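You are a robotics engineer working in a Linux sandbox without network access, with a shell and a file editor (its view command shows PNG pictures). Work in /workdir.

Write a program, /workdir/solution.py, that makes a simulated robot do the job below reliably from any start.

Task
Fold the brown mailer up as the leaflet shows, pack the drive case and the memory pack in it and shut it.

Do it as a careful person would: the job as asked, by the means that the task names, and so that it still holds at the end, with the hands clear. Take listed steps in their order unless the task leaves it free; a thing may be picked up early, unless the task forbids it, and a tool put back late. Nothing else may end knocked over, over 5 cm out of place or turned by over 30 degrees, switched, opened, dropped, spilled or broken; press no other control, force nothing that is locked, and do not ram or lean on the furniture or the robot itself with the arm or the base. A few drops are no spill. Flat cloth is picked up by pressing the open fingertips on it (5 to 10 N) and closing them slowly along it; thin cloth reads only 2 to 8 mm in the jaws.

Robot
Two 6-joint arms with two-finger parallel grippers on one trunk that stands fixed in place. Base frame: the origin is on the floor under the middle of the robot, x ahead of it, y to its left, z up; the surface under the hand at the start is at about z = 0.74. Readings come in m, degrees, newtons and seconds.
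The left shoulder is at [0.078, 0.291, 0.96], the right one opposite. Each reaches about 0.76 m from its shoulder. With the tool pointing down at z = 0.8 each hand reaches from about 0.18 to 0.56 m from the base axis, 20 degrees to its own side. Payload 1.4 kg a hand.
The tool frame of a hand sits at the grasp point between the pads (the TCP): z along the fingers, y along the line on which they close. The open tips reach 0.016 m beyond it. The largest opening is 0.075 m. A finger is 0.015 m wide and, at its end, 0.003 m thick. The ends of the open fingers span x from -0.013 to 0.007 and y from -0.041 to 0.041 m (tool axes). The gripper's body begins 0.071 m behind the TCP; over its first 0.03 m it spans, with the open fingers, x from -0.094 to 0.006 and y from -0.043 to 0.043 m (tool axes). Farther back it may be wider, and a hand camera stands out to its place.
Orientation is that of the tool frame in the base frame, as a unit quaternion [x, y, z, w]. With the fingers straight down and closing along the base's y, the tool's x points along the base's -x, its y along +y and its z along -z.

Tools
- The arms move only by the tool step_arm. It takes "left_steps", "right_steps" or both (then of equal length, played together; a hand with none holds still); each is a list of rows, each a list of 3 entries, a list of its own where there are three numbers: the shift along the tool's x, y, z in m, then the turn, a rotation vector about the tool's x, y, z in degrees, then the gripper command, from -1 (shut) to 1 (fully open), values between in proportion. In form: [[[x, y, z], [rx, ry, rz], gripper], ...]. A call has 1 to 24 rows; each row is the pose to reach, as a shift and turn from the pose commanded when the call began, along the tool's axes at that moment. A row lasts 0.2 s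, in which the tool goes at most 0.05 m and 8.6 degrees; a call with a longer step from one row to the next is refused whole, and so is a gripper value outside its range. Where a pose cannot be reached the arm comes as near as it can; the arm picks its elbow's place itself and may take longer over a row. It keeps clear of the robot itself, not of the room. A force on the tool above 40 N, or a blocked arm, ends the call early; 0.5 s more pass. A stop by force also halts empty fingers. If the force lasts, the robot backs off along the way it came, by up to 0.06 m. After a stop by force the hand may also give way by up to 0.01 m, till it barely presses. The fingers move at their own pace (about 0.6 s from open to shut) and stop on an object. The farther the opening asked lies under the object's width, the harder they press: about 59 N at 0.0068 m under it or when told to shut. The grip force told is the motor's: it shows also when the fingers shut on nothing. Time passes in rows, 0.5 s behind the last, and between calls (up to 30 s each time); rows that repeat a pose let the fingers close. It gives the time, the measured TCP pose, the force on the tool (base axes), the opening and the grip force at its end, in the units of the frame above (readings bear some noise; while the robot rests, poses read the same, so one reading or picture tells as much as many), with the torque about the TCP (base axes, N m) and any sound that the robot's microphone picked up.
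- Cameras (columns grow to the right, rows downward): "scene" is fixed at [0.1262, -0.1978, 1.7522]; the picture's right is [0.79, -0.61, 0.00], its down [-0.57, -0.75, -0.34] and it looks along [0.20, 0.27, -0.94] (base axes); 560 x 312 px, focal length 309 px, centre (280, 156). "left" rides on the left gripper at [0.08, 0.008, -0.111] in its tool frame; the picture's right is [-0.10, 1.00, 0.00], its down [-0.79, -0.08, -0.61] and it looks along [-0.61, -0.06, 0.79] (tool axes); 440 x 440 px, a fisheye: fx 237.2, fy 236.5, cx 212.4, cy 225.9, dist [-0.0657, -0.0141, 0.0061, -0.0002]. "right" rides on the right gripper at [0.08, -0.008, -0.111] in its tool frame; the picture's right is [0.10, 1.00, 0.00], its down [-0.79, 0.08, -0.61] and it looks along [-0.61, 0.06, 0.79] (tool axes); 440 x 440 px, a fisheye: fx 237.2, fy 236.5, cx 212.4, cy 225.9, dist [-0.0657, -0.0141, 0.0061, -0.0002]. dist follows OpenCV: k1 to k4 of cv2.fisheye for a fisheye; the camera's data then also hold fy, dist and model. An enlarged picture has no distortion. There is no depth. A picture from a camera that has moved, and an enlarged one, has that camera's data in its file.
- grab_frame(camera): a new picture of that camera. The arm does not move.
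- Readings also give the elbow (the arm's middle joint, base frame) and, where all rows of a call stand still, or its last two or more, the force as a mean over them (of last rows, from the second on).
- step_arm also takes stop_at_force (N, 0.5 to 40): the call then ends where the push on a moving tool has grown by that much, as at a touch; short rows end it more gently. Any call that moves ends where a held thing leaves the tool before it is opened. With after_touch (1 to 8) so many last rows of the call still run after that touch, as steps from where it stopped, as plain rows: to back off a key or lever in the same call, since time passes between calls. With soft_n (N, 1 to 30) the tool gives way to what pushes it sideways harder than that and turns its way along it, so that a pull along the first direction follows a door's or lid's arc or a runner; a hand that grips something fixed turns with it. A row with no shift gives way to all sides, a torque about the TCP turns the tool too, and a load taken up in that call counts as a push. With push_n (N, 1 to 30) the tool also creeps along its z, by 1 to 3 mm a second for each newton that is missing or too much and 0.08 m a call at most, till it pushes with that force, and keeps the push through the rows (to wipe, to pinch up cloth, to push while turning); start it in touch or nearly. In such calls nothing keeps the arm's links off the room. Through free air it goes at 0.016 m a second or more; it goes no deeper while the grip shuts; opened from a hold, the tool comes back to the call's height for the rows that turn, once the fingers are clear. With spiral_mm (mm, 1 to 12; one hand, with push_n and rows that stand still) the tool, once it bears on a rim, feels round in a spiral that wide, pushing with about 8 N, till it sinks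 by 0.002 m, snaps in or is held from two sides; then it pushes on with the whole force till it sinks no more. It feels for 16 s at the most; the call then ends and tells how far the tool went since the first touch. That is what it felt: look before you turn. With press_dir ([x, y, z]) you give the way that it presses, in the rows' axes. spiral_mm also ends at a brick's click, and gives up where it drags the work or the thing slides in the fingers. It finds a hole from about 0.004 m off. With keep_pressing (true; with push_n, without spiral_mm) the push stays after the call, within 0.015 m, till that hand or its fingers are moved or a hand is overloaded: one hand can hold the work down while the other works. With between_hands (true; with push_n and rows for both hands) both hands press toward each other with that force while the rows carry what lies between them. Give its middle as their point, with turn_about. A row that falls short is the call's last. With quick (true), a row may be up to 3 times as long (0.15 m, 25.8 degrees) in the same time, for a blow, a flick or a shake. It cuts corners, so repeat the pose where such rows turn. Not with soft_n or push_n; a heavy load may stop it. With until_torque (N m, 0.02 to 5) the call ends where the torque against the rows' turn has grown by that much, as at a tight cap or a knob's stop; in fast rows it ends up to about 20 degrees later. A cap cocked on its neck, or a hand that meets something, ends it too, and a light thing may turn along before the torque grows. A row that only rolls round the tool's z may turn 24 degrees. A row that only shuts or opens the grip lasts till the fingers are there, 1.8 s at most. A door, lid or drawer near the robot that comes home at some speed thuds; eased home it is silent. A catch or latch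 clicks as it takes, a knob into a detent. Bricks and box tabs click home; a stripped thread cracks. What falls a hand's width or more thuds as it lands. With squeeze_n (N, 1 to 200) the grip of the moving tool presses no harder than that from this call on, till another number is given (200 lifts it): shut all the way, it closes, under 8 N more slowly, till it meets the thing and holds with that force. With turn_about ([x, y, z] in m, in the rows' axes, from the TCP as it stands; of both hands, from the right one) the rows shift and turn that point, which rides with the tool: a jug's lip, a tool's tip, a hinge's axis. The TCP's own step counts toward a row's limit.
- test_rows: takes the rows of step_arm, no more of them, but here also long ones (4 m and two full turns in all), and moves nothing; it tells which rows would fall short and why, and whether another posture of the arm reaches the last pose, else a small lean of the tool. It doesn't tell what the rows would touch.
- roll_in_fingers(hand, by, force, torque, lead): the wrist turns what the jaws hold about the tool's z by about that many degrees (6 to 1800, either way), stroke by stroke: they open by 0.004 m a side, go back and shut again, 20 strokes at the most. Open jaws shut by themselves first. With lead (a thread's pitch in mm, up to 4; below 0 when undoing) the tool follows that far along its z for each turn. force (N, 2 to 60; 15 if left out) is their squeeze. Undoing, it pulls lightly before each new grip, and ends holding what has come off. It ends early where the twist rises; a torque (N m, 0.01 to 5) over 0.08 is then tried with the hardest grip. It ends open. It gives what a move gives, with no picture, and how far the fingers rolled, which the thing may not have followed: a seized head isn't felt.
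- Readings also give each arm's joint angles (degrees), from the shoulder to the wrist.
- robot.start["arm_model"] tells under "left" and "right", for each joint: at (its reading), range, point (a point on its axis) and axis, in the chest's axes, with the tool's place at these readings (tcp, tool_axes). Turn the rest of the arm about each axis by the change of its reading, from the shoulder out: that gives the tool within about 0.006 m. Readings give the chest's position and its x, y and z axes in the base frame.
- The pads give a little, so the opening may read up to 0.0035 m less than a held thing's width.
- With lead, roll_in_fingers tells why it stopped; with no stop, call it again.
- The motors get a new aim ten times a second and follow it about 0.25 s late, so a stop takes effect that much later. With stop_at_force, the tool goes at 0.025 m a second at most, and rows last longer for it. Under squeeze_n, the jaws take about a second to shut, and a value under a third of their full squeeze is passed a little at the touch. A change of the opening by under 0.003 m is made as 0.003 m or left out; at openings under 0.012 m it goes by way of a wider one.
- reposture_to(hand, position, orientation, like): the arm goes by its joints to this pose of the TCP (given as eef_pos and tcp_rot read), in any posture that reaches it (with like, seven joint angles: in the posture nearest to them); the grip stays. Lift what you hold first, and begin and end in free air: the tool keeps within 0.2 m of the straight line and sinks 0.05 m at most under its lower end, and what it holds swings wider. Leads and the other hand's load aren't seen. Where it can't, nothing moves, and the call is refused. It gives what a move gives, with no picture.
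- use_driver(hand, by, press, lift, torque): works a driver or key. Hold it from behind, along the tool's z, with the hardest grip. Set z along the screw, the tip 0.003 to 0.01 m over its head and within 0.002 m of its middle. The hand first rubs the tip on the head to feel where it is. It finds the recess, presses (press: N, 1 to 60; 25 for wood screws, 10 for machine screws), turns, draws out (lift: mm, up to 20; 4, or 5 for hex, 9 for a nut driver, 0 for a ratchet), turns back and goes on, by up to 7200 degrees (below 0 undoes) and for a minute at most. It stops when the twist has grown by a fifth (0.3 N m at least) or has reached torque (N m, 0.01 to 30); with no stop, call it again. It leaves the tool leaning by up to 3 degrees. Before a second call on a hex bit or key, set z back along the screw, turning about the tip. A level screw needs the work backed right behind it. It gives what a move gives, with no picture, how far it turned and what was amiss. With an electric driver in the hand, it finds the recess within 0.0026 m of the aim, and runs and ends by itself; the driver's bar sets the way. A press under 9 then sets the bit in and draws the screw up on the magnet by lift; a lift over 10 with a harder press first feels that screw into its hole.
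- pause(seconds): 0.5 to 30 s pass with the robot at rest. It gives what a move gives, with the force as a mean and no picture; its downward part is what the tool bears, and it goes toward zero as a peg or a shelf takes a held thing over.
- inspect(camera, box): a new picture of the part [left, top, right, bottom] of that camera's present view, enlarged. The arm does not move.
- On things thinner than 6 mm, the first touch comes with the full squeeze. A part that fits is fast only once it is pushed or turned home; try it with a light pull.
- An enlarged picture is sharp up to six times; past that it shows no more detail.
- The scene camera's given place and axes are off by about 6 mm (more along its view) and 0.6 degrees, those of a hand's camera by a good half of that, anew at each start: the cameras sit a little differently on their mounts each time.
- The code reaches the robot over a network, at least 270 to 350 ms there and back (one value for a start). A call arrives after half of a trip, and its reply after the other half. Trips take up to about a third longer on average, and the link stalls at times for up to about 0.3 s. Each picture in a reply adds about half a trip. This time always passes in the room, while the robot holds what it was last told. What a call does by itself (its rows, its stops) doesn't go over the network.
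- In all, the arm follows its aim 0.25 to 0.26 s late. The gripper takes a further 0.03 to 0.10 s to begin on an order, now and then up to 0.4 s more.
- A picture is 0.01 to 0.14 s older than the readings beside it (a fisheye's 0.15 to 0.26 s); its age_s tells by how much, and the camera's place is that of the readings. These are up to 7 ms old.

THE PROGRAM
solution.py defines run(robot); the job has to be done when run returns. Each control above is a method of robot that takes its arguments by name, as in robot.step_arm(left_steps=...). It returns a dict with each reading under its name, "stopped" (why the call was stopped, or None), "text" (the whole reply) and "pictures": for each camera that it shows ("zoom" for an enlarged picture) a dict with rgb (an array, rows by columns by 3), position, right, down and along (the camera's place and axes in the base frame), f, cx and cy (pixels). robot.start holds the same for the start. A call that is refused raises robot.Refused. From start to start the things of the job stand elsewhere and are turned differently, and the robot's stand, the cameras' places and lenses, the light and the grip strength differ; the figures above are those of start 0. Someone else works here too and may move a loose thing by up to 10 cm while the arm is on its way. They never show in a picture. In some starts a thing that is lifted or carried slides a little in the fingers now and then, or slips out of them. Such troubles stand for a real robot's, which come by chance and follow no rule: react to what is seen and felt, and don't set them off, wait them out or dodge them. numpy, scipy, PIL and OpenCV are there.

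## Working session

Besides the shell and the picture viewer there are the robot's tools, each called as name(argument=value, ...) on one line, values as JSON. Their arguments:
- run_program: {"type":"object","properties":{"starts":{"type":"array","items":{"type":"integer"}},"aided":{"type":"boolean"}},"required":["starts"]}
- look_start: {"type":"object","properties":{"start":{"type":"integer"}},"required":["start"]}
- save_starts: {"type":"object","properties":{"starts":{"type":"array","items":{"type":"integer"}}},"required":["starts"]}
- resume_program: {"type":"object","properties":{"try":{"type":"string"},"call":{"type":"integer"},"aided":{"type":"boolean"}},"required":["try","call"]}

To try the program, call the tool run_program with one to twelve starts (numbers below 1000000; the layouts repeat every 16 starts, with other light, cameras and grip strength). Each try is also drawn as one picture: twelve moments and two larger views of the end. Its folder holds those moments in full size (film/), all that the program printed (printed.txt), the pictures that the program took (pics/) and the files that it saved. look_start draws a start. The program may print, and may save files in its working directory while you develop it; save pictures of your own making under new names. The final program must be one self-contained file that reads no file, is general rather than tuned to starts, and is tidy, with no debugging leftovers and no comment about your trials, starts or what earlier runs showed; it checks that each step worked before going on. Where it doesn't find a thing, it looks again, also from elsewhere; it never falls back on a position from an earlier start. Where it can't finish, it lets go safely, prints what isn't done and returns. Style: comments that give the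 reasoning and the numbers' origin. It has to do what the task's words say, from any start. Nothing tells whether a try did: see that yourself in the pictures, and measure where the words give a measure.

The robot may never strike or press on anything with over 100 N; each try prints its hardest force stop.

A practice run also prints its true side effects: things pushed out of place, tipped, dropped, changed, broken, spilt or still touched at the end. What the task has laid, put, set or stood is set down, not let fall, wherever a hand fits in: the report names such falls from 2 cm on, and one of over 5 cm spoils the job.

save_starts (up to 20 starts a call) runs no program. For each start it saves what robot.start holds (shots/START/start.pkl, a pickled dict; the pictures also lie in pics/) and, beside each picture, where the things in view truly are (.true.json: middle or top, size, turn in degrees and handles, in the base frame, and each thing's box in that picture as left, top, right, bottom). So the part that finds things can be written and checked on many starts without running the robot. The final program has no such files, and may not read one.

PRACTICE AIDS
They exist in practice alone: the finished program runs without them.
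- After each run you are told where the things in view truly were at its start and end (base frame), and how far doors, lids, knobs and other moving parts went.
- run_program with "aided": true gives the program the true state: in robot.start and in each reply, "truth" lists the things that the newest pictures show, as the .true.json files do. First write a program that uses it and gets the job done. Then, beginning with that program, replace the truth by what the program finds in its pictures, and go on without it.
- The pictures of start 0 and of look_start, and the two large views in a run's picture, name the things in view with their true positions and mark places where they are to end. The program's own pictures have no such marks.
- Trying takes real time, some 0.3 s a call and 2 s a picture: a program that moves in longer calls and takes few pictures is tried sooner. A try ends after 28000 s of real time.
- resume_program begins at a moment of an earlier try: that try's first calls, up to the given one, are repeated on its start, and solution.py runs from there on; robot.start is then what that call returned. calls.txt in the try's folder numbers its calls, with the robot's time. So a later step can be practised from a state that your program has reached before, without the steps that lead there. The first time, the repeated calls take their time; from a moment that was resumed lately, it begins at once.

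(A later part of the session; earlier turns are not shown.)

```bash
cd /workdir; cat dev/src/30_view.py dev/src/40_mailer.py dev/src/44_survey.py
```

```text
# ------------------------------------------------------------------ pictures

TIP = 16.0      # the fingertips end this far beyond the tool's origin


def stated_pose(picture):
    axes = np.array([picture["right"], picture["down"], picture["along"]], float).T
    return pose(np.array(picture["position"]) * 1000, Rotation.from_matrix(axes).as_matrix())


class View:
    """A picture with its lens and the best known pose of its camera."""

    def __init__(self, picture, camera=None):
        self.lens, self.rgb = picture, np.asarray(picture["rgb"])
        self.camera = stated_pose(picture) if camera is None else camera
        smooth = cv2.GaussianBlur(self.rgb.astype(np.float32), (0, 0), 0.6)
        self.light = smooth.sum(2)
        self.red = smooth[..., 0] - smooth[..., 1]      # above zero on card, below on the mat
        # Colours are judged against the green mat, which cancels each camera's cast. In log red
        # and log blue over green, grey things then read (0.33, 0.2) and the card (0.5, -0.08).
        tint = np.log((smooth[..., ::2] + 4) / (smooth[..., 1:2] + 4))
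        green = (tint[..., 0] < -0.15) & (tint[..., 1] < -0.08)
        green[0, 0] = True
        r, b = np.moveaxis(tint - (np.median(tint[green], 0) if green.mean() > 0.01 else (-.31, -.24)), 2, 0)
        self.brown, self.mat = r - b, np.hypot(r, b) < 0.13
        self.card = (r > 0.33) & (r - b > 0.4)
        self.grey = (np.hypot(r - 0.33, b - 0.2) < 0.17) & (self.light > 30)
        # Brightness is judged against the mat nearby, as the light is uneven.
        weight, window = np.float32(self.mat + 0.02), (len(r) // 5,) * 2
        level = np.float32(np.where(self.mat, self.light, np.median(self.light[green])))
        self.bright = self.light > 1.25 * cv2.blur(level * weight, window) / cv2.blur(weight, window)
        self.open = np.ones(r.shape, bool)              # where the robot does not hide the room

    def project(self, P, camera=None):
        lens = self.lens
        x, y, z = apply(inv(self.camera if camera is None else camera), np.atleast_2d(P)).T
        if "dist" in lens:
            r, k = np.hypot(x, y), lens["dist"]
            a = np.arctan2(r, z)
            a2 = a * a
            s = a * (1 + a2 * (k[0] + a2 * (k[1] + a2 * (k[2] + a2 * k[3])))) / (r + 1e-9)
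        else:
            s = 1 / np.maximum(z, 1e-3)
        return np.c_[lens["cx"] + lens["f"] * x * s, lens["cy"] + lens.get("fy", lens["f"]) * y * s]

    @staticmethod
    def sample(image, uv):
        """Values at picture coordinates, in which a pixel's middle is at 0.5."""
        return map_coordinates(image, [uv[..., 1] - .5, uv[..., 0] - .5], order=1, cval=0)

    def across(self, P, way, out, camera=None):
        """Where edge points appear, and the normal of the edge there on the side of `out`."""
        uv = self.project(P, camera)
        t = self.project(P + way, camera) - uv
        n = unit(np.c_[t[:, 1], -t[:, 0]] + 1e-9)
        return uv, n * np.sign(((self.project(P + out, camera) - uv) * n).sum(1))[:, None]


def strongest_step(profile, allowed, offsets, least):
    """Place of the steepest allowed fall in each profile, sampled every half pixel."""
    fall = profile[:, 4:-8] - profile[:, 8:-4]
    offsets = offsets[6:-6]
    score = np.where(allowed, fall, 0) * (1 - 0.3 * (offsets / offsets[-1]) ** 2)
    rows, k = np.arange(len(fall)), score.argmax(1)
    found = (score[rows, k] > least) & (k > 0) & (k < len(offsets) - 1)
    k = np.clip(k, 1, len(offsets) - 2)
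    a, b, c = fall[rows, k - 1], fall[rows, k], fall[rows, k + 1]
    return offsets[k] + 0.5 * np.clip((a - c) / np.minimum(2 * (a - 2 * b + c), -1e-6), -1, 1), found


def card_edges(view, uv, n, reach):
    """How far along n from uv brown card gives way to green mat, and where it does at all."""
    offsets = np.arange(-reach - 3, reach + 3.01, 0.5)
    at = uv[:, None] + offsets[None, :, None] * n[:, None]
    red = view.sample(view.red, at)
    hue = red / (view.sample(view.light, at) + 60)
    return strongest_step(red, (hue[:, :-12] > 0.02) & (hue[:, 12:] < -0.025), offsets, 10)


def finger_edges(view, uv, n, reach):
    """The same for a dark finger against anything lighter."""
    offsets = np.arange(-reach - 3, reach + 3.01, 0.5)
    light = view.sample(view.light, uv[:, None] + offsets[None, :, None] * n[:, None])
    return strongest_step(-light, light[:, :-12] < 0.75 * light[:, 12:], offsets, 25)


def solve_robust(residual, x, steps, pull, scale, rounds=4):
    """Gauss-Newton that lets residuals far over `scale` go.

    `pull` is the prior as (mean, spread). Returns the solution, its information matrix and
    the residuals.
    """
    mean, spread = pull
    for _ in range(rounds):
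        r = residual(x)
        J = np.array([(residual(x + d) - r) / d.sum() for d in np.diag(steps)]).T
        weighted = J / (scale ** 2 + r ** 2)[:, None]
        info = weighted.T @ J
        x = x - np.linalg.solve(info + np.diag(spread ** -2.0),
                                weighted.T @ r + (x - mean) / spread ** 2)
    return x, info, residual(x)


# ------------------------------------------------------------------ the mailer

# The mailer's frame lies under the middle of its floor: x toward the lid, y to the left, z up.
# Sizes were measured on rectified pictures of the flat blank.
THICK = 2.8


def mirrored(half):
    return half + [(x, -y) for x, y in reversed(half)]


def make_panels():
    """name: (parent, a point of the crease, the crease's axis, outline in the flat blank)."""
    ear = [(57.3, 90), (57.3, 135.8), (61.2, 139.8), (97, 139.8), (111.2, 114.8), (112.7, 90)]
    panels = {
        "floor": (None, None, -Y, mirrored([(-54, 93), (54, 93)])),
        "front": ("floor", (-54, 0), Y, mirrored(
            [(-104, 1), (-105.5, 5.5), (-109.5, 9.5), (-115, 11), (-115, 90.2), (-54, 90.2)])),
        "back": ("floor", (54, 0), -Y, mirrored([(54, 90.2), (115.2, 90.2)])),
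        "lid": ("back", (115.2, 0), -Y, mirrored([(115.2, 82.3), (219.5, 82.3)])),
        "flap": ("lid", (219.5, 0), -Y, mirrored(
            [(219.5, 77.3), (252, 77.3), (260, 75.7), (267.6, 70.5), (272, 63.3), (273.7, 55.5)])),
    }
    for s in (1, -1):
        for name, parent, y, outline in (
                ("front ear", "front", 90, [(-x, y) for x, y in reversed(ear)]),
                ("back ear", "back", 90, ear),
                ("outer", "floor", 93, [(-55.4, 93), (-55.4, 154.4), (55.4, 154.4), (55.4, 93)]),
                ("top", ("outer", s), 154.2, [(-51.3, 154.2), (-51, 161), (51, 161), (51.3, 154.2)]),
                ("inner", ("top", s), 161, [(-51, 161), (-48.2, 219.8), (48.2, 219.8), (51, 161)]),
                ("wing", "lid", 82, [(118, 82), (119, 90.5), (123, 99.6), (128.4, 107.4),
                                     (136.9, 116.1), (148.6, 125.4), (162, 133.7), (194.3, 133.7),
                                     (212.7, 82)])):
            panels[name, s] = (parent, (0, s * y), s * X, [(x, s * y) for x, y in outline[::s]])
    return panels


PANELS = make_panels()


class Mailer:
    """Where the mailer lies and how far each crease is folded (degrees; 90 in the shut box)."""

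    def __init__(self, place):
        self.place = np.array(place, float)         # x, y, and the turn about z in degrees
        self.fold = dict.fromkeys(PANELS, 0.0)
        self.pivot = -54.0      # the floor's own "fold" is its tilt about the line x = pivot

    @property
    def frame(self):
        return on_table(*self.place)

    def hand(self, side, at, heading, lean=0.0, toward=0.0, point=(0, 0, TIP), roll=0.0):
        """As hand(), in the mailer's frame and with the tool's `point` at `at`.

        The figures are those for the left side; on the right (side -1) all is mirrored.
        """
        T = pose(np.multiply(at, (1, side, 1)), rot(-Y, roll)) @ hand(0 * Z, side * heading, lean, side * toward)
        return self.frame @ T @ pose(TIP * Z - np.multiply(point, (1, side, 1)))

    def panel_poses(self, changes=None, frame=None):
        """For each panel, the pose that takes points of the flat blank to where they are now."""
        fold = {**self.fold, **(changes or {})}
        poses, base = {}, self.frame if frame is None else frame
        for name, (parent, at, axis, _) in PANELS.items():
            R = spin(axis * fold[name] * DEG)
            at = np.array([*at, THICK / 2]) if parent else self.pivot * X
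            poses[name] = poses.get(parent, base) @ pose(at - R @ at, R)
        return poses

    def points(self):
        """Points all over the card as it stands."""
        return np.concatenate([apply(T, SHEETS[name]) for name, T in self.panel_poses().items()])


def sheet_points(outline, step=7.0):
    corners = np.float32(outline)
    filling = [p for p in grid(*zip(corners.min(0), corners.max(0)), step=step)
               if cv2.pointPolygonTest(corners, tuple(map(float, p)), False) > 0]
    P = np.array([*filling, *along_edges([outline + outline[:1]], step)[0]])
    return np.c_[P, np.full(len(P), THICK / 2)]


SHEETS = {name: sheet_points(panel[3]) for name, panel in PANELS.items()}


def rim_samples(step=4.0):
    """Points on the flat blank's rim, the way the rim runs there, and its outward normal."""
    solids = [np.float32(p[3]) for p in PANELS.values()]
    points, ways = along_edges([p[3] + p[3][:1] for p in PANELS.values()], step)
    out = np.c_[-ways[:, 1], ways[:, 0]]
    free = [all(cv2.pointPolygonTest(s, tuple(p + n * d), False) < 0 for s in solids for d in (1, 4))
            for p, n in zip(points, out)]
    return tuple(np.c_[a[free], np.zeros(sum(free))] for a in (points, ways, out))


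RIM = rim_samples()
POSE_STEPS = np.r_[[1e-2] * 3, [1e-4] * 3]


def rim_targets(view, camera, reach):
    """Rim points of the flat blank, seen from `camera` in its frame, and the edges found."""
    P, way, out = RIM
    turned_away = ((camera[:3, 3] - P) * out).sum(1) < 0    # then the upper corner is the outline
    P = P + np.outer(turned_away * THICK, Z)
    uv, n = view.across(P, way, out, camera)
    shift, found = card_edges(view, uv, n, reach)
    return P[found], n[found], ((uv * n).sum(1) + shift)[found]


def camera_from_blank(view, camera, reaches=(24, 16, 10, 6, 4, 3, 3)):
    """The camera's pose in the flat blank's frame, its information matrix, and the fit's count."""
    info, count = np.zeros((6, 6)), 0
    for reach in reaches:
        P, n, target = rim_targets(view, camera, reach)
        if len(P) < 30:
            return camera, info, 0
        x, info, r = solve_robust(
            lambda x: (view.project(P, camera @ twist(x)) * n).sum(1) - target, np.zeros(6),
            POSE_STEPS, (np.zeros(6), np.r_[[8] * 3, [4 * DEG] * 3]), max(0.5, reach / 6), 3)
        camera, count = camera @ twist(x), int((np.abs(r) < 0.7).sum())
    return camera, info, count


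def finger_outline():
    """Points on the outline of the open fingers, as the hand's own camera sees it (tool frame)."""
    lines = (((6.1, 2.45, 13), (6.1, 6.35, -9), 6, Y), ((6.1, 8.65, -16), (6.1, 20.8, -45), 6, Y),
             ((-13.1, 0, 9), (-35.9, 0, -25), 10, -Y), ((6.1, 0.8, 15.5), (6.1, 1.2, 15.5), 3, Z))
    rows = [(p * (1, s, 1), unit(np.subtract(b, a)) * (1, s, 1), out * (1, s, 1))
            for s in (1, -1) for a, b, n, out in lines for p in np.linspace(a, b, n) + 38.1 * Y]
    return tuple(np.array(column) for column in zip(*rows))


def seat_from_fingers(arm, views):
    """The camera's seat error from pictures of the wide open fingers, with its information."""
    P, way, out = finger_outline()
    x, prior = np.zeros(6), (np.zeros(6), Arm.SPREAD[Arm.SEAT])
    for reach in (12, 6, 3, 2, 2):
        uv, n = views[0].across(P, way, out, arm.mount @ twist(x))
        shifts = np.ma.array([np.ma.array(shift, mask=~found) for shift, found in
                              (finger_edges(view, uv, n, reach) for view in views)])
        shift = np.ma.median(shifts, 0)
        ok, target = ~np.ma.getmaskarray(shift), (uv * n).sum(1) + shift.filled(0)
        x, info, _ = solve_robust(
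            lambda x: ((views[0].project(P, arm.mount @ twist(x)) * n).sum(1) - target)[ok],
            x, POSE_STEPS, prior, max(0.4, reach / 6))
    return x, info


def whitener(info, floor):
    """Matrix that scales a 6-vector by its uncertainty: that of `info`, plus `floor`."""
    cover = np.linalg.inv(info + np.diag(1e-4 / floor ** 2)) + np.diag(floor ** 2)
    return np.linalg.cholesky(np.linalg.inv(cover)).T


def fit_arms(arms, sights, seats, place, place_spread):
    """Fit both arms' errors and the blank's place to sights of the flat blank.

    A sight is (arm, motor angles, ways, camera pose in the blank's frame, information).
    """
    size = len(Arm.USUAL)
    floor = np.r_[[.3] * 3, [.06 * DEG] * 3]        # what the model of the arm leaves unexplained
    rows = [(arm, q, way, arm.weight_torques(q), inv(camera), whitener(info, floor))
            for arm, q, way, camera, info in sights]

    def residual(x):
        errors = {arm: x[3 + i * size:3 + (i + 1) * size] for i, arm in enumerate(arms)}
        to_blank, r = inv(on_table(*x[:3])), []
        for arm, q, way, torque, from_seen, white in rows:
            e = errors[arm]
            D = from_seen @ to_blank @ arm.true_pose(q, way, e, torque) @ arm.camera_seat(e)
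            r.append(white @ gap(np.eye(4), D))
        for arm, (seat, info) in seats.items():
            r.append(whitener(info, floor / 3) @ (errors[arm][Arm.SEAT] - seat))
        return np.concatenate(r) / 3        # so that the robust fit lets go from 3 sigma on

    spread = np.r_[place_spread, np.tile(Arm.SPREAD, len(arms))]
    prior = np.r_[place, np.tile(Arm.USUAL, len(arms))], 3 * spread
    x = np.concatenate([place] + [arm.error for arm in arms])
    for scale in (30, 4, 1):
        x, _, r = solve_robust(lambda x: residual(x) / scale, x, spread / 100,
                               (prior[0], prior[1] * scale), 1, 1 if scale > 1 else 2)
    for i, arm in enumerate(arms):
        arm.error = x[3 + i * size:3 + (i + 1) * size]
    return x[:3], 3 * r


def place_flat(views, place, reaches=(14, 8, 4, 3)):
    """The flat blank's place from calibrated views, and how many rim points bear it out."""
    place = np.array(place, float)
    for reach in reaches:
        seen = [(v, *rim_targets(v, inv(on_table(*place)) @ v.camera, reach)) for v in views]
        place, _, r = solve_robust(
            lambda x: np.concatenate([(v.project(apply(on_table(*x), P)) * n).sum(1) - target
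                                      for v, P, n, target in seen]),
            place, np.full(3, 1e-2), (place, np.array([20, 20, 10.])), max(0.7, reach / 5), 3)
    return place, int((np.abs(r) < 1.5).sum())


# ------------------------------------------------------------------ finding things on the table

class Plan:
    """A top view of a part of the table, `cell` mm to the pixel; rows go with x, columns with y."""

    def __init__(self, middle=(520, 0), half=(440, 680), cell=4.0):
        self.cell, self.corner = cell, np.subtract(middle, half)
        self.shape = tuple(int(2 * h / cell) + 1 for h in half)
        self.xy = self.corner + cell * np.moveaxis(np.indices(self.shape), 0, 2)

    def lay(self, view, image, height=0.0):
        """What `image` of that view shows at this height over the table; zero where it is hidden."""
        P = np.c_[self.xy.reshape(-1, 2), np.full(self.shape, TABLE + height).ravel()]
        return view.sample(np.float32(image) * view.open, view.project(P)).reshape(self.shape)

    def cover(self, outlines, frame=np.eye(4)):
        """The cells inside polygons that are given in `frame`."""
        mask = np.zeros(self.shape, np.uint8)
        for outline in outlines:
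            xy = apply(frame, np.c_[outline, np.zeros(len(outline))])[:, :2]
            cv2.fillPoly(mask, [np.int32(np.round((xy - self.corner)[:, ::-1] / self.cell * 16))], 1, shift=4)
        return mask > 0

    def distance(self, mask):
        """How far each cell is from the mask."""
        return cv2.distanceTransform(np.uint8(~mask), cv2.DIST_L2, 5) * self.cell

    def match(self, evidence, outlines, turns, allowed=True):
        """Where a shape best covers evidence of +1 and is ringed by -1; the score is 1 at best."""
        radius = max(np.hypot(*np.transpose(o)).max() for o in outlines) + 20
        stencil = Plan((0, 0), [np.ceil(radius / self.cell) * self.cell] * 2, self.cell)
        scores = []
        for turn in turns:
            inside = stencil.cover(outlines, on_table(0, 0, turn))
            ring = ~inside & (stencil.distance(inside) < 14)
            template = np.float32(inside / inside.sum() - ring / ring.sum()) / 2
            scores.append(cv2.filter2D(evidence, -1, template, borderType=cv2.BORDER_CONSTANT) * allowed)
        scores = np.array(scores)
        k, i, j = np.nonzero(scores >= scores.max() - 0.015)    # the peak is flat: take its middle
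        places = np.c_[self.xy[i, j], np.asarray(turns)[k]]
        best = places[scores[k, i, j].argmax()]
        off = places - best
        off[:, 2] = wrap(off[:, 2], 180)
        return best + off[np.abs(off).max(1) < 15].mean(0), scores.max()


BLANK = [panel[3] for panel in PANELS.values()]


def rectangle(x0, x1, y0, y1):
    return [(x0, y0), (x1, y0), (x1, y1), (x0, y1)]


def find_blank(view):
    """The flat blank's rough place, and the match's score."""
    plan = Plan()
    return plan.match(plan.lay(view, 1.0 * view.card - view.mat), BLANK, range(-180, 180, 4))


class Table:
    """Where the mat ends, and where the leaflet stands on it."""

    def __init__(self, views, blank):
        self.plan = plan = Plan()
        votes = sum(plan.lay(view, view.mat) for view in views)
        green = cv2.morphologyEx(np.uint8(votes > 0.7), cv2.MORPH_OPEN, np.ones((5, 5)))
        hull = cv2.convexHull(np.float32(plan.xy[largest_blob(green | plan.cover(BLANK, blank))]))
        self.top = plan.cover([hull[:, 0]])
        self.inside = plan.distance(~self.top)
        # The leaflet is the largest patch of the top in which no camera sees the mat or the blank.
        covered = self.top & (green == 0) & (plan.distance(plan.cover(BLANK, blank)) > 8)
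        leaflet = largest_blob(cv2.morphologyEx(np.uint8(covered), cv2.MORPH_OPEN, np.ones((7, 7))))
        self.leaflet = plan.distance(leaflet)
        columns = np.nonzero(leaflet.any(0))[0][::3]
        foot = plan.xy[leaflet.argmax(0)[columns], columns]
        # Its sheet rises 255 mm while it leans back by 155.
        self.points = np.concatenate([np.c_[foot + (155 * f, 0), np.full(len(foot), TABLE + 255 * f)]
                                      for f in np.linspace(0, 1, 22)])

    def behind(self, view):
        """Where the view has the mat for its background."""
        rim = max(cv2.findContours(np.uint8(self.inside > 6), cv2.RETR_EXTERNAL, cv2.CHAIN_APPROX_NONE)[0], key=len)
        xy, mask = self.plan.xy[rim[:, 0, 1], rim[:, 0, 0]], np.zeros(view.open.shape, np.uint8)
        cv2.fillPoly(mask, [np.int32(view.project(np.c_[xy, np.full(len(xy), TABLE)]).clip(-9e3, 9e3))], 1)
        cv2.fillConvexPoly(mask, cv2.convexHull(np.int32(view.project(self.points).clip(-9e3, 9e3))), 0)
        return mask > 0

    def at(self, image, P):
        """Values of one of the plan's images under the points P."""
        cells = (np.atleast_2d(P)[:, :2] - self.plan.corner) / self.plan.cell
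        return map_coordinates(image, cells.T, order=1)


def largest_blob(mask):
    _, labels, stats, _ = cv2.connectedComponentsWithStats(np.uint8(mask))
    return labels == 1 + np.argmax(np.r_[stats[1:, cv2.CC_STAT_AREA], 0])


class Item:
    """A thing to pack: its size, and its place as x, y and the direction of its long side."""

    def __init__(self, name, size, white, squeeze, turn, lean, roll):
        self.name, self.size, self.white, self.place = name, np.array(size, float), white, None
        self.in_hand = self.packed = None   # its points in the hand that carries it; its place in the mailer
        self.squeeze = squeeze              # N: ample for its weight, and light enough for a carton
        self.turn = turn                    # of its long side in the mailer
        self.lean, self.roll = lean, roll   # of the fingers along and across it, so that the hand fits in
        self.outline = rectangle(*np.outer(size[:2], (-0.5, 0.5)).ravel())

    def points(self):
        a, b, c = self.size
        return apply(on_table(*self.place), grid((-a / 2, a / 2), (-b / 2, b / 2), (0, c), step=16))

    def evidence(self, view):
        """For each pixel, 1 if it can show the item and -1 if it shows mat or card."""
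        ground = view.card | view.mat & ~view.bright
        return np.float32(np.where(ground, -1, view.bright == self.white) * (view.light > 30) * view.open)

    def contrast(self, view, image, frame):
        """How well the rim of the item's top, about the origin of `frame`, lies on edges of the picture."""
        P, way = (np.c_[a, np.zeros(len(a))] for a in along_edges([self.outline + self.outline[:1]], 2))
        way = way @ frame[:3, :3].T
        uv, n = view.across(apply(frame, P), way, cross(way, Z))
        jump = sum(np.abs(view.sample(layer, uv + n) - view.sample(layer, uv - n)) for layer in image)
        return (jump / (jump + 0.15) * view.sample(np.float32(view.open), uv)).sum()

    def find(self, view, plan, allowed=True, level=0.0):
        """The item's place in the plan and the match's score, which is 0.7 to 0.9 where it shows well."""
        place, score = plan.match(plan.lay(view, self.evidence(view), level + 0.8 * self.size[2]),
                                  [self.outline], np.arange(-90, 90, 1.5 * plan.cell), allowed)
        # The item's sides are lost in its shadow; only the rim of its top is sharp.
        image = np.log(view.light + 20), view.brown
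        for step in (1, 0.5):
            for axis in rot(Z, place[2]).T[[1, 2, 0]]:
                place = max((place + k * step * axis for k in range(-5, 6)),
                            key=lambda x: self.contrast(view, image, shifted(on_table(*x), (level + self.size[2]) * Z)))
        return place, score
```

```bash
cd /workdir; cat dev/src/46_fit.py dev/src/50_rig.py dev/src/55_free.py
```

```text
# ------------------------------------------------------------------ measuring the half-folded mailer

def edge_ring(outline, step=6.0):
    """A panel's corners with points between them, on both of its faces: (2, n, 3)."""
    ring = [a + (b - a) * f for a, b in zip(np.array(outline, float), np.roll(outline, -1, 0))
            for f in steps(0, 1, step / np.linalg.norm(b - a))]
    return np.array([np.c_[ring, np.full(len(ring), z)] for z in (0, THICK)])


RINGS = {name: edge_ring(panel[3]) for name, panel in PANELS.items()}
RING_ENDS = np.cumsum([ring.shape[1] for ring in RINGS.values()])
RING_NEXT = np.concatenate([np.roll(part, -1) for part in np.split(np.arange(RING_ENDS[-1]), RING_ENDS[:-1])])


class Outline:
    """Fits the mailer's outline to the brown in some views; x is its place and the chosen folds."""

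    def __init__(self, box, views, folds, table):
        self.box, self.views, self.folds = box, views, folds
        # The floor and the leaflet's drawings are brown too, so brown counts only against the mat.
        self.evidence = [np.float32(view.open * (view.light > 30) * np.where(view.card, table.behind(view), -1))
                         for view in views]
        self.prior = np.r_[box.place, [box.fold[name] for name in folds]]

    def corners(self, x):
        """Where the panels' rings appear in each view."""
        poses = self.box.panel_poses(dict(zip(self.folds, x[3:])), on_table(*x[:3]))
        P = np.concatenate([apply(poses[name], ring) for name, ring in RINGS.items()], 1)
        return [view.project(P.reshape(-1, 3)).reshape(2, -1, 2) for view in self.views]

    @staticmethod
    def mask(view, uv):
        mask = np.zeros(view.open.shape, np.uint8)
        for face in np.int32((uv - 0.5).clip(-3000, 3000) * 8):
            for ring in np.split(face, RING_ENDS[:-1]):
                cv2.fillPoly(mask, [ring], 1, shift=3)
        return mask

    def overlap(self, x):
        """Brown pixels inside the outline less the others; unlikely folds cost a little."""
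        inside = sum(cv2.sumElems(evidence * self.mask(view, uv))[0]
                     for view, evidence, uv in zip(self.views, self.evidence, self.corners(x)))
        return inside - 3 * np.abs(x - self.prior).sum()

    def search(self, x):
        """Try one number after the other: the place in shrinking steps, a fold once over its whole range."""
        for step in (8, 8, 6, 4, 3, 2):
            for i, axis in enumerate(np.eye(len(x))):
                if i < 3:
                    offsets = np.arange(-2, 3) * step / (1 + (i == 2))
                else:
                    offsets = np.r_[0, np.arange(-24, 150, 6) - x[i]] if step == 4 else np.arange(-2, 3) * step
                x = max((x + d * axis for d in offsets), key=self.overlap)
        return x

    def search_widely(self):
        """For a mailer that has slipped or been moved: by up to 120 mm and 30 degrees."""
        shifts = grid((-120, 120), (-120, 120), (-60, 60), step=20) * (1, 1, 0.5)
        return self.search(max(self.prior + np.pad(shifts, ((0, 0), (0, len(self.folds)))), key=self.overlap))

    def targets(self, view, evidence, uv, reach):
        """Pieces of the outline for which the picture shows an edge: face, index, normal, place."""
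        mask, ahead = self.mask(view, uv), uv[:, RING_NEXT]
        middle, along = (uv + ahead) / 2, (ahead - uv)[0]
        normal = unit(along[:, ::-1] * (1, -1) + 1e-9)
        index = np.tile(np.arange(len(normal)), 2)
        normal = np.r_[normal, -normal]
        face = (middle[:, index] * normal).sum(2).argmax(0)
        at = middle[face, index]
        free = np.all([view.sample(mask, at + d * normal) == 0 for d in (2.5, 5)], 0)
        free &= (view.sample(evidence, at + 4 * normal) != 0) & (np.linalg.norm(along, axis=1)[index] > 1.5)
        face, index, normal, at = face[free], index[free], normal[free], at[free]
        offsets = np.arange(-reach - 3, reach + 3.01, 0.5)
        line = at[:, None] + offsets[None, :, None] * normal[:, None]
        card, other = (view.sample(np.float32(m & view.open), line) for m in (view.card, ~view.card & (view.light > 90)))
        shift, found = strongest_step(view.sample(view.brown, line), (card[:, :-12] > 0.6) & (other[:, 12:] > 0.6),
                                      offsets, 0.1)
        return face[found], index[found], normal[found], ((at * normal).sum(1) + shift)[found], len(found)

    def refine(self, x):
        """Draw the outline onto the edges. Each picture may shift a little, as its camera may be off.

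        Returns x, and how many pieces of the outline the edges bear out and do not bear out.
        """
        size, count = len(x), 2 * len(self.views)
        spread = np.r_[15, 15, 8, [15] * (size - 3), [0.5] * count]
        x = mean = np.r_[x, np.zeros(count)]

        def shifted_corners(x):
            return [uv + d for uv, d in zip(self.corners(x[:size]), x[size:].reshape(-1, 2))]

        def residual(x):
            return np.concatenate([((uv[face, i] + uv[face, RING_NEXT[i]]) / 2 * normal).sum(1) - target
                                   for uv, (face, i, normal, target, _) in zip(shifted_corners(x), seen)])

        for reach in (9, 5, 3):
            seen = [self.targets(*each, reach) for each in zip(self.views, self.evidence, shifted_corners(x))]
            x, info, r = solve_robust(residual, x, np.full(len(x), 0.05), (mean, spread), max(1, reach / 4), 3)
        self.seen, self.shifts = seen, x[size:]  # dbg
        self.sigma = np.sqrt(np.diag(np.linalg.inv(info + np.diag(spread ** -2.0))))  # dbg
        hits = (np.abs(r) < 2).sum()
        return x[:size], hits, sum(part[-1] for part in seen) - hits


def fit_mailer(box, views, folds, table):
    """Set the mailer's place and the named folds from pictures."""
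    outline = Outline(box, views, folds, table)
    x, hits, misses = first = outline.refine(outline.search(outline.prior))
    fits, odd = [first], np.abs(x - outline.prior) > 12
    if odd[3:].any():       # the search tends to hide a panel that does not stand against the mat
        fits += [outline.refine(np.r_[x[:3], np.where(odd, outline.prior, x)[3:]])]
    if hits < 1.5 * (misses + 20):      # of a right outline, 70 to 95 % is borne out
        fits += [outline.refine(outline.prior), outline.refine(outline.search_widely())]
    x, hits, misses = max(fits, key=lambda fit: fit[1] - fit[2] / 4)
    box.quality = (round(hits / (hits + misses + 20), 2), outline.sigma)  # dbg
    require(hits > 0.4 * (misses + 20), "the mailer was not recognised")
    box.place = x[:3]
    box.fold.update(zip(folds, x[3:]))


# ------------------------------------------------------------------ moving

DOWN = np.diag([-1.0, 1.0, -1.0])       # fingers straight down, camera toward the robot
NO_LOAD = np.zeros(3)
OPEN, SHUT = 1.0, -1.0


def grip_for(opening):
    return opening / 37.5 - 1


def hand(tip, heading, lean=0.0, toward=0.0):
    """Tool pose with the fingertips at `tip`.

    The camera looks toward `heading` (degrees about z); the fingers point down, and by `lean`
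    degrees toward the direction `toward`.
    """
    R = rot(rot(Z, toward) @ -Y, lean) @ rot(Z, heading) @ DOWN
    return pose(np.asarray(tip, float) - TIP * R[:, 2], R)


def stroke(A, B, speed, turn=6.0):
    """Poses on the straight way from A to B, `speed` mm or `turn` degrees from row to row."""
    mm, deg = apart(A, B)
    n = max(1, int(np.ceil(max(mm / speed, deg / turn))))
    return [blend(A, B, (i + 1) / n) for i in range(n)]


class Rig:
    """Both arms, moved by true poses, and the cameras."""

    def __init__(self, robot):
        self.robot = robot
        self.left, self.right = self.arms = [Arm(n, robot.start) for n in ("left", "right")]
        self.clicks = 0
        self.carrying = None        # side, item and the hand's pose where it took that item
        self.scene = View(robot.start["pictures"]["scene"])
        self.scene_fix = None       # sets that camera's stated pose right, once it has seen the blank
        self.take(robot.start)

    def send(self, commands, **options):
        """Play motor commands, {arm: [(angles, grip), ...]}; the shorter list waits at its end."""
        todo, length = dict(commands), max(map(len, commands.values()))
        done = 0
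        while done < length:
            rows, origins, counts = self.rows(todo, done, length)
            self.take(self.robot.step_arm(**options, **{
                arm.name + "_steps": [[(D[:3, 3] / 1000).tolist(), (rotvec(D[:3, :3]) / DEG).tolist(), grip]
                                      for D, grip in ((inv(origins[arm]) @ T, g) for T, _, g in part)]
                for arm, part in rows.items()}))
            for arm, part in rows.items():
                arm.sent = arm.ideal_angles(*part[-1][:2])[0]
            why = self.reply["stopped"] or ""
            if not why and "out of reach" not in self.reply["text"]:
                done = counts[-1]
                continue
            why = why or re.search(".*out of reach.*", self.reply["text"])[0]
            print("stopped:", why)  # dbg
            for arm in self.arms:       # a stop makes the measured poses the commanded ones
                todo.setdefault(arm, [(arm.sent, arm.grip)])
                arm.sent = arm.q.copy()
            if "left the tool" not in why or self.carrying:
                for arm in self.arms:
                    arm.aim, arm.goal, arm.load, arm.adrift = arm.q.copy(), arm.true_pose(), NO_LOAD, True
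                raise Failed(why)
            # Card that only brushed both open fingers counts as a held thing: just go on.
            done = ([done] + counts)[int(re.search(r"row (\d+)", why)[1]) - 1]

    @staticmethod
    def rows(commands, first, length):
        """Up to 24 rows within the limits of 50 mm and 8.6 degrees, from command `first` on.

        Also returns the poses they begin from and, for each row, how many commands it completes.
        """
        origins = {arm: arm.chain(arm.sent)[0] for arm in commands}
        rows, counts, last = {arm: [] for arm in commands}, [], dict(origins)
        for i in range(first, min(length, first + 24)):
            now = {arm: c[min(i, len(c) - 1)] for arm, c in commands.items()}
            ends = {arm: arm.chain(q)[0] for arm, (q, _) in now.items()}
            n = max(len(stroke(last[arm], ends[arm], 48, 8.3)) for arm in now)
            for arm, (q, grip) in now.items():
                rows[arm] += [(blend(last[arm], ends[arm], (k + 1) / n), q, float(grip)) for k in range(n)]
            counts, last = counts + [i] * (n - 1) + [i + 1], ends
        return {arm: part[:24] for arm, part in rows.items()}, origins, counts[:24]

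    def take(self, reply):
        self.reply = reply
        heard = re.search(r"heard: .*", reply["text"])
        if heard:
            print(heard[0])  # dbg
            self.clicks += heard[0].count("click")
        for arm in self.arms:
            arm.read(reply)

    def move(self, paths, **options):
        """Take each arm through its waypoints: poses, or (pose, load) or (pose, load, grip)."""
        commands, before = {}, {arm: dict(vars(arm)) for arm in paths}
        for arm, path in paths.items():
            commands[arm] = []
            for point in path:
                T, load, arm.grip = (*point, arm.grip)[:3] if isinstance(point, tuple) \
                    else (point, NO_LOAD, arm.grip)
                q, miss = arm.command_for(T, load)
                if miss > 5:
                    for other, state in before.items():
                        vars(other).update(state)
                    raise Failed(f"the {arm.name} hand does not reach {T[:3, 3].round()}")
                commands[arm].append((np.clip(q, arm.low, arm.high), arm.grip))
        return self.send(commands, **options)

    def settle(self, arm):
        """In free air: nudge the joints that stuck short of their aim."""
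        for _ in range(3):
            off = np.linalg.norm(arm.tip_error())
            arm.adrift |= off > 12
            require(off < 12, f"something is in the {arm.name} hand's way")     # friction explains 7 mm
            if off < 0.8:
                return
            short = arm.aim - arm.q
            way = np.where(np.abs(short) > 0.05 * DEG, np.sign(short), 0)
            q = np.where(way == 0, arm.sent, np.where(
                way == arm.way, arm.sent + short, arm.aim + 0.8 * arm.FRICTION * way))
            arm.way = np.where(way == 0, arm.way, way)
            arm.aim = arm.angles_for(arm.goal, arm.aim)[0]
            self.send({arm: [(q, arm.grip)]})

    def find_command(self, arm):
        """In free air: rows count from the commanded pose, which no reading gives.

        It lies midway between where the joints come to rest from one side and from the other.
        """
        centre, rests = arm.sent, []
        for way in (-1, 1):
            arm.way = way * np.array([1, 1, -1, 1, 1, 1])
            self.send({arm: [(q, arm.grip) for q in (centre - k * DEG * arm.way for k in (2.5, 2.5, 1.5, 0.7, 0))]})
            rests.append(arm.q)
        print('adrift', arm.name, (np.mean(rests, 0) - arm.sent) / DEG, (rests[0] - rests[1]) / DEG / 2)  # dbg
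        arm.sent, arm.aim, arm.goal, arm.adrift = np.mean(rests, 0), arm.q.copy(), arm.true_pose(), False

    def look(self, arm):
        """A picture from a hand's camera, with the calibrated pose of that camera."""
        reply = self.robot.grab_frame(camera=arm.name)
        saw(reply)  # dbg
        view = View(reply["pictures"][arm.name])
        view.arm, view.q = arm, arm.ideal_angles(view.camera @ inv(arm.mount), arm.q)[0]
        view.way = np.tanh((arm.sent - view.q) / 0.002)
        T = arm.loaded_pose() if arm.load.any() else arm.true_pose(view.q, view.way)
        view.camera = T @ arm.camera_seat()
        for each in self.arms:
            hide_arm(view, each, T if each is arm else each.true_pose())
        return view

    def overview(self, P=None):
        """A picture from the scene camera, enlarged to what surrounds the points P."""
        if P is None:
            reply = self.robot.grab_frame(camera="scene")
        else:
            uv, size = self.scene.project(P), self.scene.light.shape[::-1]
            low, high = np.clip(uv.min(0) - 22, 0, np.subtract(size, 60)), np.clip(uv.max(0) + 22, 60, size)
            reply = self.robot.inspect(camera="scene", box=[int(c) for c in (*low, *high)])
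        saw(reply)  # dbg
        view = View(reply["pictures"]["scene" if P is None else "zoom"])
        if self.scene_fix is not None:
            view.camera = self.scene_fix @ view.camera
        for arm in self.arms:
            hide_arm(view, arm, arm.true_pose())
        return view


# ------------------------------------------------------------------ free air

# The hand's shape in the tool frame, from its stated sizes and its own camera's pictures.
# A finger is a blade: straight on the camera's side, sloping to the motor on the other.
FINGER = np.array([(x, y, z) for z in (16, 8, 0, -10, -20, -30, -40, -50, -60, -70)
                   for x, in grid((np.interp(z, (-50, -28, 16), (-94, -48, -5)), 6.5), step=14)
                   for y in (0, np.interp(z, (-62, -45, -16, 16), (30, 21, 8.7, 2.4)))])
HOUSING = [grid((-94, 6), (-48, 48), (-105, -71), step=20),         # the fingers' runners
           grid((-78, -10), (-34, 34), (-160, -105), step=24),      # the motor
           grid((-10, 70), (-8, 8), (-135, -118), step=20),         # the camera's stalk
           grid((70, 100), (-24, 24), (-138, -102), step=18)]       # the camera
# Spheres (middle, radius) that the robot keeps clear of its own stand, as test_rows tells.
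GUARDED = np.array([(86, 7, -121, 33), (30, 0, -128, 30), (-34, 0, -60, 85), (-35, 0, -155, 57),
                    (0, -32, 0, 35), (0, 32, 0, 35)], float)


def hand_parts(opening):
    finger = FINGER + opening / 2 * Y
    return [finger, finger * (1, -1, 1), *HOUSING]


def hand_points(T, opening):
    return apply(T, np.concatenate(hand_parts(opening)))


def forearm_points(arm, q, first=2):
    """Points along the middle of the forearm and the wrist, which are 38 mm thick about it."""
    T, joints, _ = arm.chain(q + arm.bend(q, arm.way, arm.error))
    line = apply(arm.foot(arm.error), [*joints[first:5], apply(T, (-44, 0, -150))])
    return along_edges([line], 25)[0]


def hide_arm(view, arm, T):
    """Mark the part of the picture that the arm, with its hand at T, covers."""
    mask, eye = np.zeros(view.open.shape, np.uint8), view.camera[:3, 3]
    for part in hand_parts(arm.opening):
        P = apply(T, part)
        if np.linalg.norm(P - eye, axis=1).min() > 30 and ((P - eye) @ view.camera[:3, 2]).min() > 0:
            cv2.fillConvexPoly(mask, cv2.convexHull(np.int32(view.project(P))), 1)
    P = forearm_points(arm, arm.q, 1)
    for uv, away in zip(view.project(P), P - eye):
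        if away @ view.camera[:3, 2] > 50:
            cv2.circle(mask, tuple(map(int, uv)), int(view.lens["f"] * 50 / np.linalg.norm(away)), 1, -1)
    view.open &= cv2.dilate(mask, np.ones((9, 9))) == 0


def gap_to_stand(T):
    P = apply(T, GUARDED[:, :3])
    a, b = P[:, 0] - 146, np.abs(P[:, 2] - 824) - 26
    inside = np.minimum(np.maximum(a, b), 0)
    return (np.hypot(np.maximum(a, 0), np.maximum(b, 0)) + inside - GUARDED[:, 3]).min()


def free_way(rig, arm, T, things, held=np.empty((0, 3)), wanted=22.0):
    """Poses that take the arm to T, `wanted` mm clear of the points `things` and of the robot.

    Near an end that is itself closer, the way only must not get any closer than that.
    """
    other = rig.arms[arm is rig.left]
    opening = max(arm.opening, 37.5 * (arm.grip + 1))
    solids = ((cKDTree(things), 0), (cKDTree(hand_points(other.goal, other.opening)), 12),
              (cKDTree(forearm_points(other, other.aim)), 45))

    def gaps(P, q):
        hand, links = np.r_[hand_points(P, opening), apply(P, held)], forearm_points(arm, q)
        near = [min(tree.query(hand, distance_upper_bound=110)[0].min(),
                    tree.query(links, distance_upper_bound=150)[0].min() - 38) - radius
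                for tree, radius in solids]
        return np.array([*near, gap_to_stand(P), hand[:, 2].min() - TABLE])

    ends = gaps(arm.goal, arm.aim), gaps(T, arm.angles_for(T, arm.aim)[0])
    needed, best = np.minimum(*ends) - 4, (-np.inf, None)
    detours = [np.array([back, out * arm.side, up]) for up in (0, 45, 90, 150, 220)
               for out in (0, 70, 150) for back in (0, -70)]
    for detour in sorted(detours, key=np.linalg.norm):
        level = max(arm.goal[2, 3], T[2, 3])
        stops = [shifted(P, detour + (level - P[2, 3]) * Z) for P in (arm.goal, T)]
        stops = [T] if not detour.any() else stops + [T]
        way, start, q = [], arm.goal, arm.aim
        for stop in stops:
            leg, q = swing(arm, start, q, stop)
            way, start = way + leg, stop
        worst = -np.inf if any(miss > 4.5 for *_, miss in way) else np.inf
        tips = np.array([P[:3, 3] for P, *_ in way])
        from_ends = np.linalg.norm(tips[:, None] - [arm.goal[:3, 3], T[:3, 3]], axis=2).min(1)
        for (P, q, _), mm in zip(way, from_ends):
            if worst < best[0]:
                break
            worst = min(worst, (gaps(P, q) - np.minimum(needed + 0.1 * mm, wanted)).min())
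        if best[1] is None or worst > best[0] + 1.5 or worst >= 0:
            best = worst, way
        if worst >= 0:
            break
    print("      way", arm.name, len(best[1]), round(best[0], 1), detour) if best[0] < 0 else None  # dbg
    require(best[0] > -8, f"the {arm.name} hand has no free way")
    return [P for P, *_ in best[1]]


def swing(arm, A, q, B, speed=24):
    """The way from pose A, at angles q, to pose B: the tips go straight, the joints turn evenly.

    Returns (pose, angles, miss) for each row, and the angles at B.
    """
    goal = arm.angles_for(B, q)[0]
    ends = [apply(P, TIP * Z) for P in (A, B)]

    def at(f):
        R = B[:3, :3] if f == 1 else arm.true_pose(q + (goal - q) * f)[:3, :3]
        return pose(ends[0] + (ends[1] - ends[0]) * f - TIP * R[:, 2], R)

    coarse = [at(f) for f in np.linspace(0, 1, 5)]
    n = 4 * max(max(mm / speed, deg / 7.5) for mm, deg in map(apart, coarse, coarse[1:]))
    rows = []
    for f in steps(0, 1, 1 / max(n, 1)):
        rows.append((at(f), *arm.angles_for(at(f), q + (goal - q) * f)))
    return rows, goal
```

```bash
cd /workdir; cat dev/src/60_calib.py dev/src/70_work.py dev/src/80_run.py
```

```text
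# ------------------------------------------------------------------ calibration

def fly(rig, goals):
    """Take arms straight to poses that lie well above everything on the table."""
    rig.move({arm: [row[0] for row in swing(arm, arm.goal, arm.aim, T, 35)[0]] + [T]
              for arm, T in goals.items()})


def park(rig, *arms):
    fly(rig, {arm: hand((280, 430 * arm.side, 960), 0) for arm in arms})


def look_down(rig, arm):
    """A hand's picture of the middle of the table, from high above."""
    fly(rig, {arm: hand((340, 60 * arm.side, 940), -30 * arm.side)})
    return rig.look(arm)


def spot_blank(rig):
    """The flat blank's rough place. If the scene camera does not show it well, the hands look."""
    park(rig, *rig.arms)
    place, score = find_blank(rig.overview())
    for arm in rig.arms:
        if score < 0.55:        # a blank in full view scores 0.7 to 0.8
            place, score = max((place, score), find_blank(look_down(rig, arm)), key=lambda found: found[1])
            park(rig, arm)
    require(score > 0.4, "the flat mailer was not found")
    return place


def sight_blank(view, place, widely):
    """The camera's pose in the blank's frame, its information, and the edge points that agree."""
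    guess = inv(on_table(*place)) @ view.camera
    tilts = [(0, 0), (4, 0), (-4, 0), (0, 4), (0, -4)] if widely else [(0, 0)]
    return max((camera_from_blank(view, guess @ twist(np.array([0, 0, 0, a, b, 0]) * DEG))
                for a, b in tilts), key=lambda fit: fit[2])


def calibrate(rig, place):
    """Picture the flat blank from several postures of each arm and fit the arms' errors.

    Returns the blank's place and the pictures, with their cameras' poses set right.
    """
    sights, seats, views = [], {}, []
    middle, spread = apply(on_table(*place), (60, 0, 0)), np.array([12, 12, 1.])
    for arm in rig.arms:
        s, own = arm.side, []
        # (x and y from the blank's middle, height, heading, lean, toward), as for the left arm
        for dx, dy, z, heading, lean, toward in (
                (-90, 120, 130, -50, 0, 0), (-120, 20, 70, -10, 25, 0), (-60, 150, 60, -110, 35, -90),
                (10, 110, 70, -130, 20, -100), (-20, 30, 70, -70, 20, -30), (-130, -40, 70, 30, 30, -40),
                (-80, 80, 100, 10, 20, -100)):
            # Where the blank lies too near or too far, the posture moves toward the table's middle.
            poses = [hand(middle + f * ((430, 30 * s, TABLE) - middle) + (dx, s * dy, z + 20 * f),
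                          s * heading, lean, s * toward) for f in (0, 0.3, 0.6, 1)]
            poses = [T for T in poses if arm.angles_for(T, arm.aim)[1] < 1 and gap_to_stand(T) > 15]
            if not poses:
                print("skip", arm.name, dx, dy)  # dbg
                continue
            fly(rig, {arm: poses[0]})
            view = rig.look(arm)
            camera, info, count = sight_blank(view, place, not own)
            print(arm.name[0], count, end=' ')  # dbg
            if count > 100:
                own.append(view)
                sights.append((arm, view.q, view.way, camera, info))
                if len(own) == 1:
                    place = fit_arms(rig.arms, sights, seats, place, spread)[0]
        park(rig, arm)
        require(len(own) >= 4, "the hand's camera did not find the flat mailer")
        seats[arm] = seat_from_fingers(arm, own)
        views += own
    place, misfit = fit_arms(rig.arms, sights, seats, place, spread)
    print("calibration", place, misfit.reshape(-1, 6).std(0), np.abs(misfit).max().round(1))  # dbg
    for arm in rig.arms:
        arm.goal = arm.true_pose(arm.aim)
    for view in views:
        view.camera = view.arm.true_pose(view.q, view.way) @ view.arm.camera_seat()
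    return place, views


def confirm(rig, place):
    """Check that nobody moved the blank between the sights, and set the scene camera right by it.

    Returns that camera's pictures, with each arm in turn out of its way.
    """
    views, best = [], 120       # rim points; the whole blank gives about 300
    for arm in rig.arms:
        now, count = place_flat([look_down(rig, arm)], place)
        print('confirm', now - place, count)  # dbg
        require(count > 100 and np.hypot(*(now - place)[:2]) < 5, "the mailer was moved")
        view = rig.overview(Mailer(place).points())
        camera, _, count = sight_blank(view, place, False)
        print('scene', count, gap(stated_pose(view.lens), on_table(*place) @ camera) / np.r_[1, 1, 1, [DEG] * 3])  # dbg
        if count > best:
            best, rig.scene_fix = count, on_table(*place) @ camera @ inv(stated_pose(view.lens))
        views.append(rig.overview())
        park(rig, arm)
    return views


def survey(rig):
    """Find the blank, calibrate arms and cameras on it, and map the table."""
    for _ in range(3):
        try:
            place, views = calibrate(rig, spot_blank(rig))
            views += confirm(rig, place)
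            surveyed(place, views)  # dbg
            return Mailer(place), Table(views, on_table(*place))
        except Failed as why:
            print(f"Calibrating again: {why}.")
            for arm in rig.arms:
                arm.error = Arm.USUAL.copy()
                arm.goal = arm.true_pose(arm.aim)
    raise Failed("the arms could not be calibrated on the flat mailer")


# ------------------------------------------------------------------ what all steps share

BENCH = (420, 0, 0)     # where the mailer is worked on once its walls stand: in both arms' reach


class Work:
    """The robot at the mailer. Figures are for the left side (1) and mirrored for the right (-1)."""

    def __init__(self, rig):
        self.rig, self.arm = rig, {1: rig.left, -1: rig.right}
        self.box = self.table = None
        self.items = [Item("memory pack", (84, 44, 17), white=True, squeeze=16, turn=0, lean=30, roll=0),
                      Item("drive case", (104, 38, 16), white=False, squeeze=20, turn=90, lean=8, roll=14)]
        self.holder = self.in_hand = None       # the arm that holds the mailer, and the mailer in its frame
        self.again = 0                          # how often the present step has failed

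    def way(self, side, v):
        """A direction given in the mailer's frame, in the base frame."""
        return self.box.frame[:3, :3] @ np.multiply(v, (1, side, 1))

    def things(self, but=None):
        """Points on all that the hands must keep off."""
        return np.concatenate([self.box.points(), self.table.points] + [
            item.points() for item in self.items if item.place is not None and item is not but])

    def reach(self, side, T, grip=None):
        """The way to T through free air."""
        arm = self.arm[side]
        arm.grip = arm.grip if grip is None else grip
        return free_way(self.rig, arm, T, self.things())

    def go(self, side, T, grip=None):
        """Take an empty hand to T; that also lifts any limit on its squeeze."""
        self.rig.move({self.arm[side]: self.reach(side, T, grip) + [T]}, squeeze_n=200)

    def stand_by(self, side):
        """Go beside the mailer, out of the other hand's way and with the camera on the work."""
        self.go(side, Mailer(BENCH).hand(side, (0, 230, 110), -60, 20, -90))
        if self.arm[side].adrift:
            self.rig.find_command(self.arm[side])

    def rise(self, side, by):
        arm = self.arm[side]
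        self.rig.move({arm: [(arm.goal, arm.load / 2), arm.goal] + stroke(arm.goal, shifted(arm.goal, by * Z), 20)})

    def back_off(self):
        """Let go of everything and stand by. A hand that is held up tries the next way out."""
        self.rig.carrying = self.holder = None
        for side, arm in self.arm.items():
            T, grip = arm.goal, grip_for(min(arm.opening + 16, 75))
            with suppress(Failed):
                self.rig.move({arm: [(T, arm.load / 2), T] + [(T, NO_LOAD, grip)] * 3}, squeeze_n=200)
            for out in (-50 * T[:3, 2], 50 * Z):
                with suppress(Failed):
                    self.rig.move({arm: stroke(arm.goal, shifted(arm.goal, out), 12)})
                    break
        for side in self.arm:
            with suppress(Failed):
                self.stand_by(side)

    def come_down(self, side, T, force, grip):
        """Bring the fingertips down to T from above and press there."""
        over = shifted(T, 30 * Z)
        self.rig.move({self.arm[side]: self.reach(side, over, grip) + [over] + stroke(over, T, 7)
                       + [(T, -f * Z) for f in steps(0, force, 6)]})

    def hold_floor(self, side, spot, heading, lean, toward, force):
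        self.come_down(side, self.box.hand(side, (*spot, THICK), heading, lean, toward), force, SHUT)

    def press(self, side, force):
        arm = self.arm[side]
        self.rig.move({arm: [(arm.goal, (arm.load[2] - force) / 2 * Z), (arm.goal, -force * Z)]})

    def dwell(self, seconds):
        """Hold still: a crease takes its set, 0.6 of the angle held, within a few seconds."""
        self.rig.take(self.rig.robot.pause(seconds=seconds))

    def look(self, expected=None):
        """Measure where the mailer is, and the folds named in `expected`, which gives their likely angles."""
        rig, box = self.rig, self.box
        self.track()
        box.fold.update(expected or {})
        views = [] if rig.scene_fix is None else [rig.overview(box.points())]
        fit_mailer(box, views + [rig.look(arm) for arm in rig.arms], list(expected or {}), self.table)
        if self.holder:
            self.in_hand = inv(self.holder.loaded_pose()) @ box.frame

    def review(self, *names):
        """Measure folds that should be as they last were."""
        self.look({name: self.box.fold[name] for name in names})

    def pinched(self, side, what):
        """Check that the shut hand has one thickness of card in it."""
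        require(0.8 < self.arm[side].opening < 5, f"the fingers missed {what}")

    def hold(self, side):
        """From now on the mailer goes with this hand, which is shut on it."""
        arm = self.arm[side]
        arm.goal = arm.loaded_pose()
        self.holder, self.in_hand = arm, inv(arm.goal) @ self.box.frame

    def track(self):
        """Take the mailer's place from the hand that holds it."""
        if self.holder:
            T = self.holder.loaded_pose()
            yaw, grip = place_of(T @ self.in_hand)[2], inv(self.in_hand)[:3, 3]
            self.box.place = np.r_[(T[:3, 3] - rot(Z, yaw) @ grip)[:2], yaw]

    def carry(self, place):
        """Slide the held mailer to `place`."""
        self.rig.move({self.holder: [F @ inv(self.in_hand)
                                     for F in stroke(self.box.frame, on_table(*place), 10, 3)]})
        self.track()

    def let_go(self, side, by):
        """Take the load off, or the hand would jump; then open and draw back along the fingers."""
        arm = self.arm[side]
        self.rig.move({arm: [(arm.goal, arm.load / 2), arm.goal] + [(arm.goal, NO_LOAD, grip_for(24))] * 3
                       + stroke(arm.goal, arm.goal @ pose(-by * Z), 15)})
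        if self.holder is arm:
            self.holder = None

    def tipped(self, corner, sideways, forward):
        """The motion that tips the lying mailer up about a corner: left side and lid go up."""
        M, R = self.box.frame, rot(-Y, forward) @ rot(X, sideways)
        return M @ pose(corner - R @ corner, R) @ inv(M)

    def against(self, T, force):
        """The holding hand's waypoint that takes up a force of the other hand's tips at T."""
        arm, level = self.holder, force * (1, 1, 0)
        lever = (apply(T, TIP * Z) - apply(arm.goal, TIP * Z)) / 1000
        return arm.goal, np.r_[arm.load[2] * Z - 0.7 * level, -0.7 * cross(lever, level) * Z]

    def push(self, arm, path):
        """Move through (pose, force, grip) waypoints while the holding hand braces."""
        paths = {arm: path}
        if self.holder:
            paths[self.holder] = [self.against(T, force) for T, force, _ in path]
        self.rig.move(paths)
        self.track()


# ------------------------------------------------------------------ the job

class Job(Walls, Sides, Packing, Lid):
    def make_room(self):
        self.clear_away(self.drag_frames(self.flat_place()))

    def agenda(self):
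        """What is to be done, in the leaflet's order: (words, method, arguments)."""
        return [("making room round the mailer", self.make_room),
                ("creasing the front and back wall", self.crease),
                ("standing the front wall up", self.stand_front),
                ("standing the back wall up", self.stand_back),
                ("folding the left ears in", self.fold_ears, 1),
                ("closing the left side", self.close_side, 1),
                ("folding the right ears in", self.fold_ears, -1),
                ("closing the right side", self.close_side, -1),
                ("pressing the sides home", self.press_home),
                ("packing the memory pack", self.pack_memory),
                ("packing the drive case", self.pack_drive),
                ("folding the flap", self.fold_flap),
                ("folding the left wing", self.fold_wing, 1),
                ("folding the right wing", self.fold_wing, -1),
                ("shutting the lid", self.shut)]

    def succeeds(self, words, step, *arguments):
        """Run a step. After a failure the hands let go, and it begins anew with a look at how things are."""
        keep(self, step.__name__ + ''.join('LR'[a < 0] for a in arguments))  # dbg
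        for self.again in range(4):
            try:
                step(*arguments)
                return True
            except (Failed, self.rig.robot.Refused) as why:
                print(f"Trouble in {words}: {why}.")
                trouble()  # dbg
                self.back_off()
        return False

    def do(self, agenda):
        for i, step in enumerate(agenda):
            if not self.succeeds(*step):
                print("Not done: " + ", ".join(words for words, *_ in agenda[i:]) + ".")
                return
        print("The mailer is folded, packed and shut.")


def run(robot):
    job = Job(Rig(robot))
    try:
        job.box, job.table = survey(job.rig)
    except Failed as why:
        print(f"Nothing is done: {why}.")
        return
    job.do(job.agenda())
```

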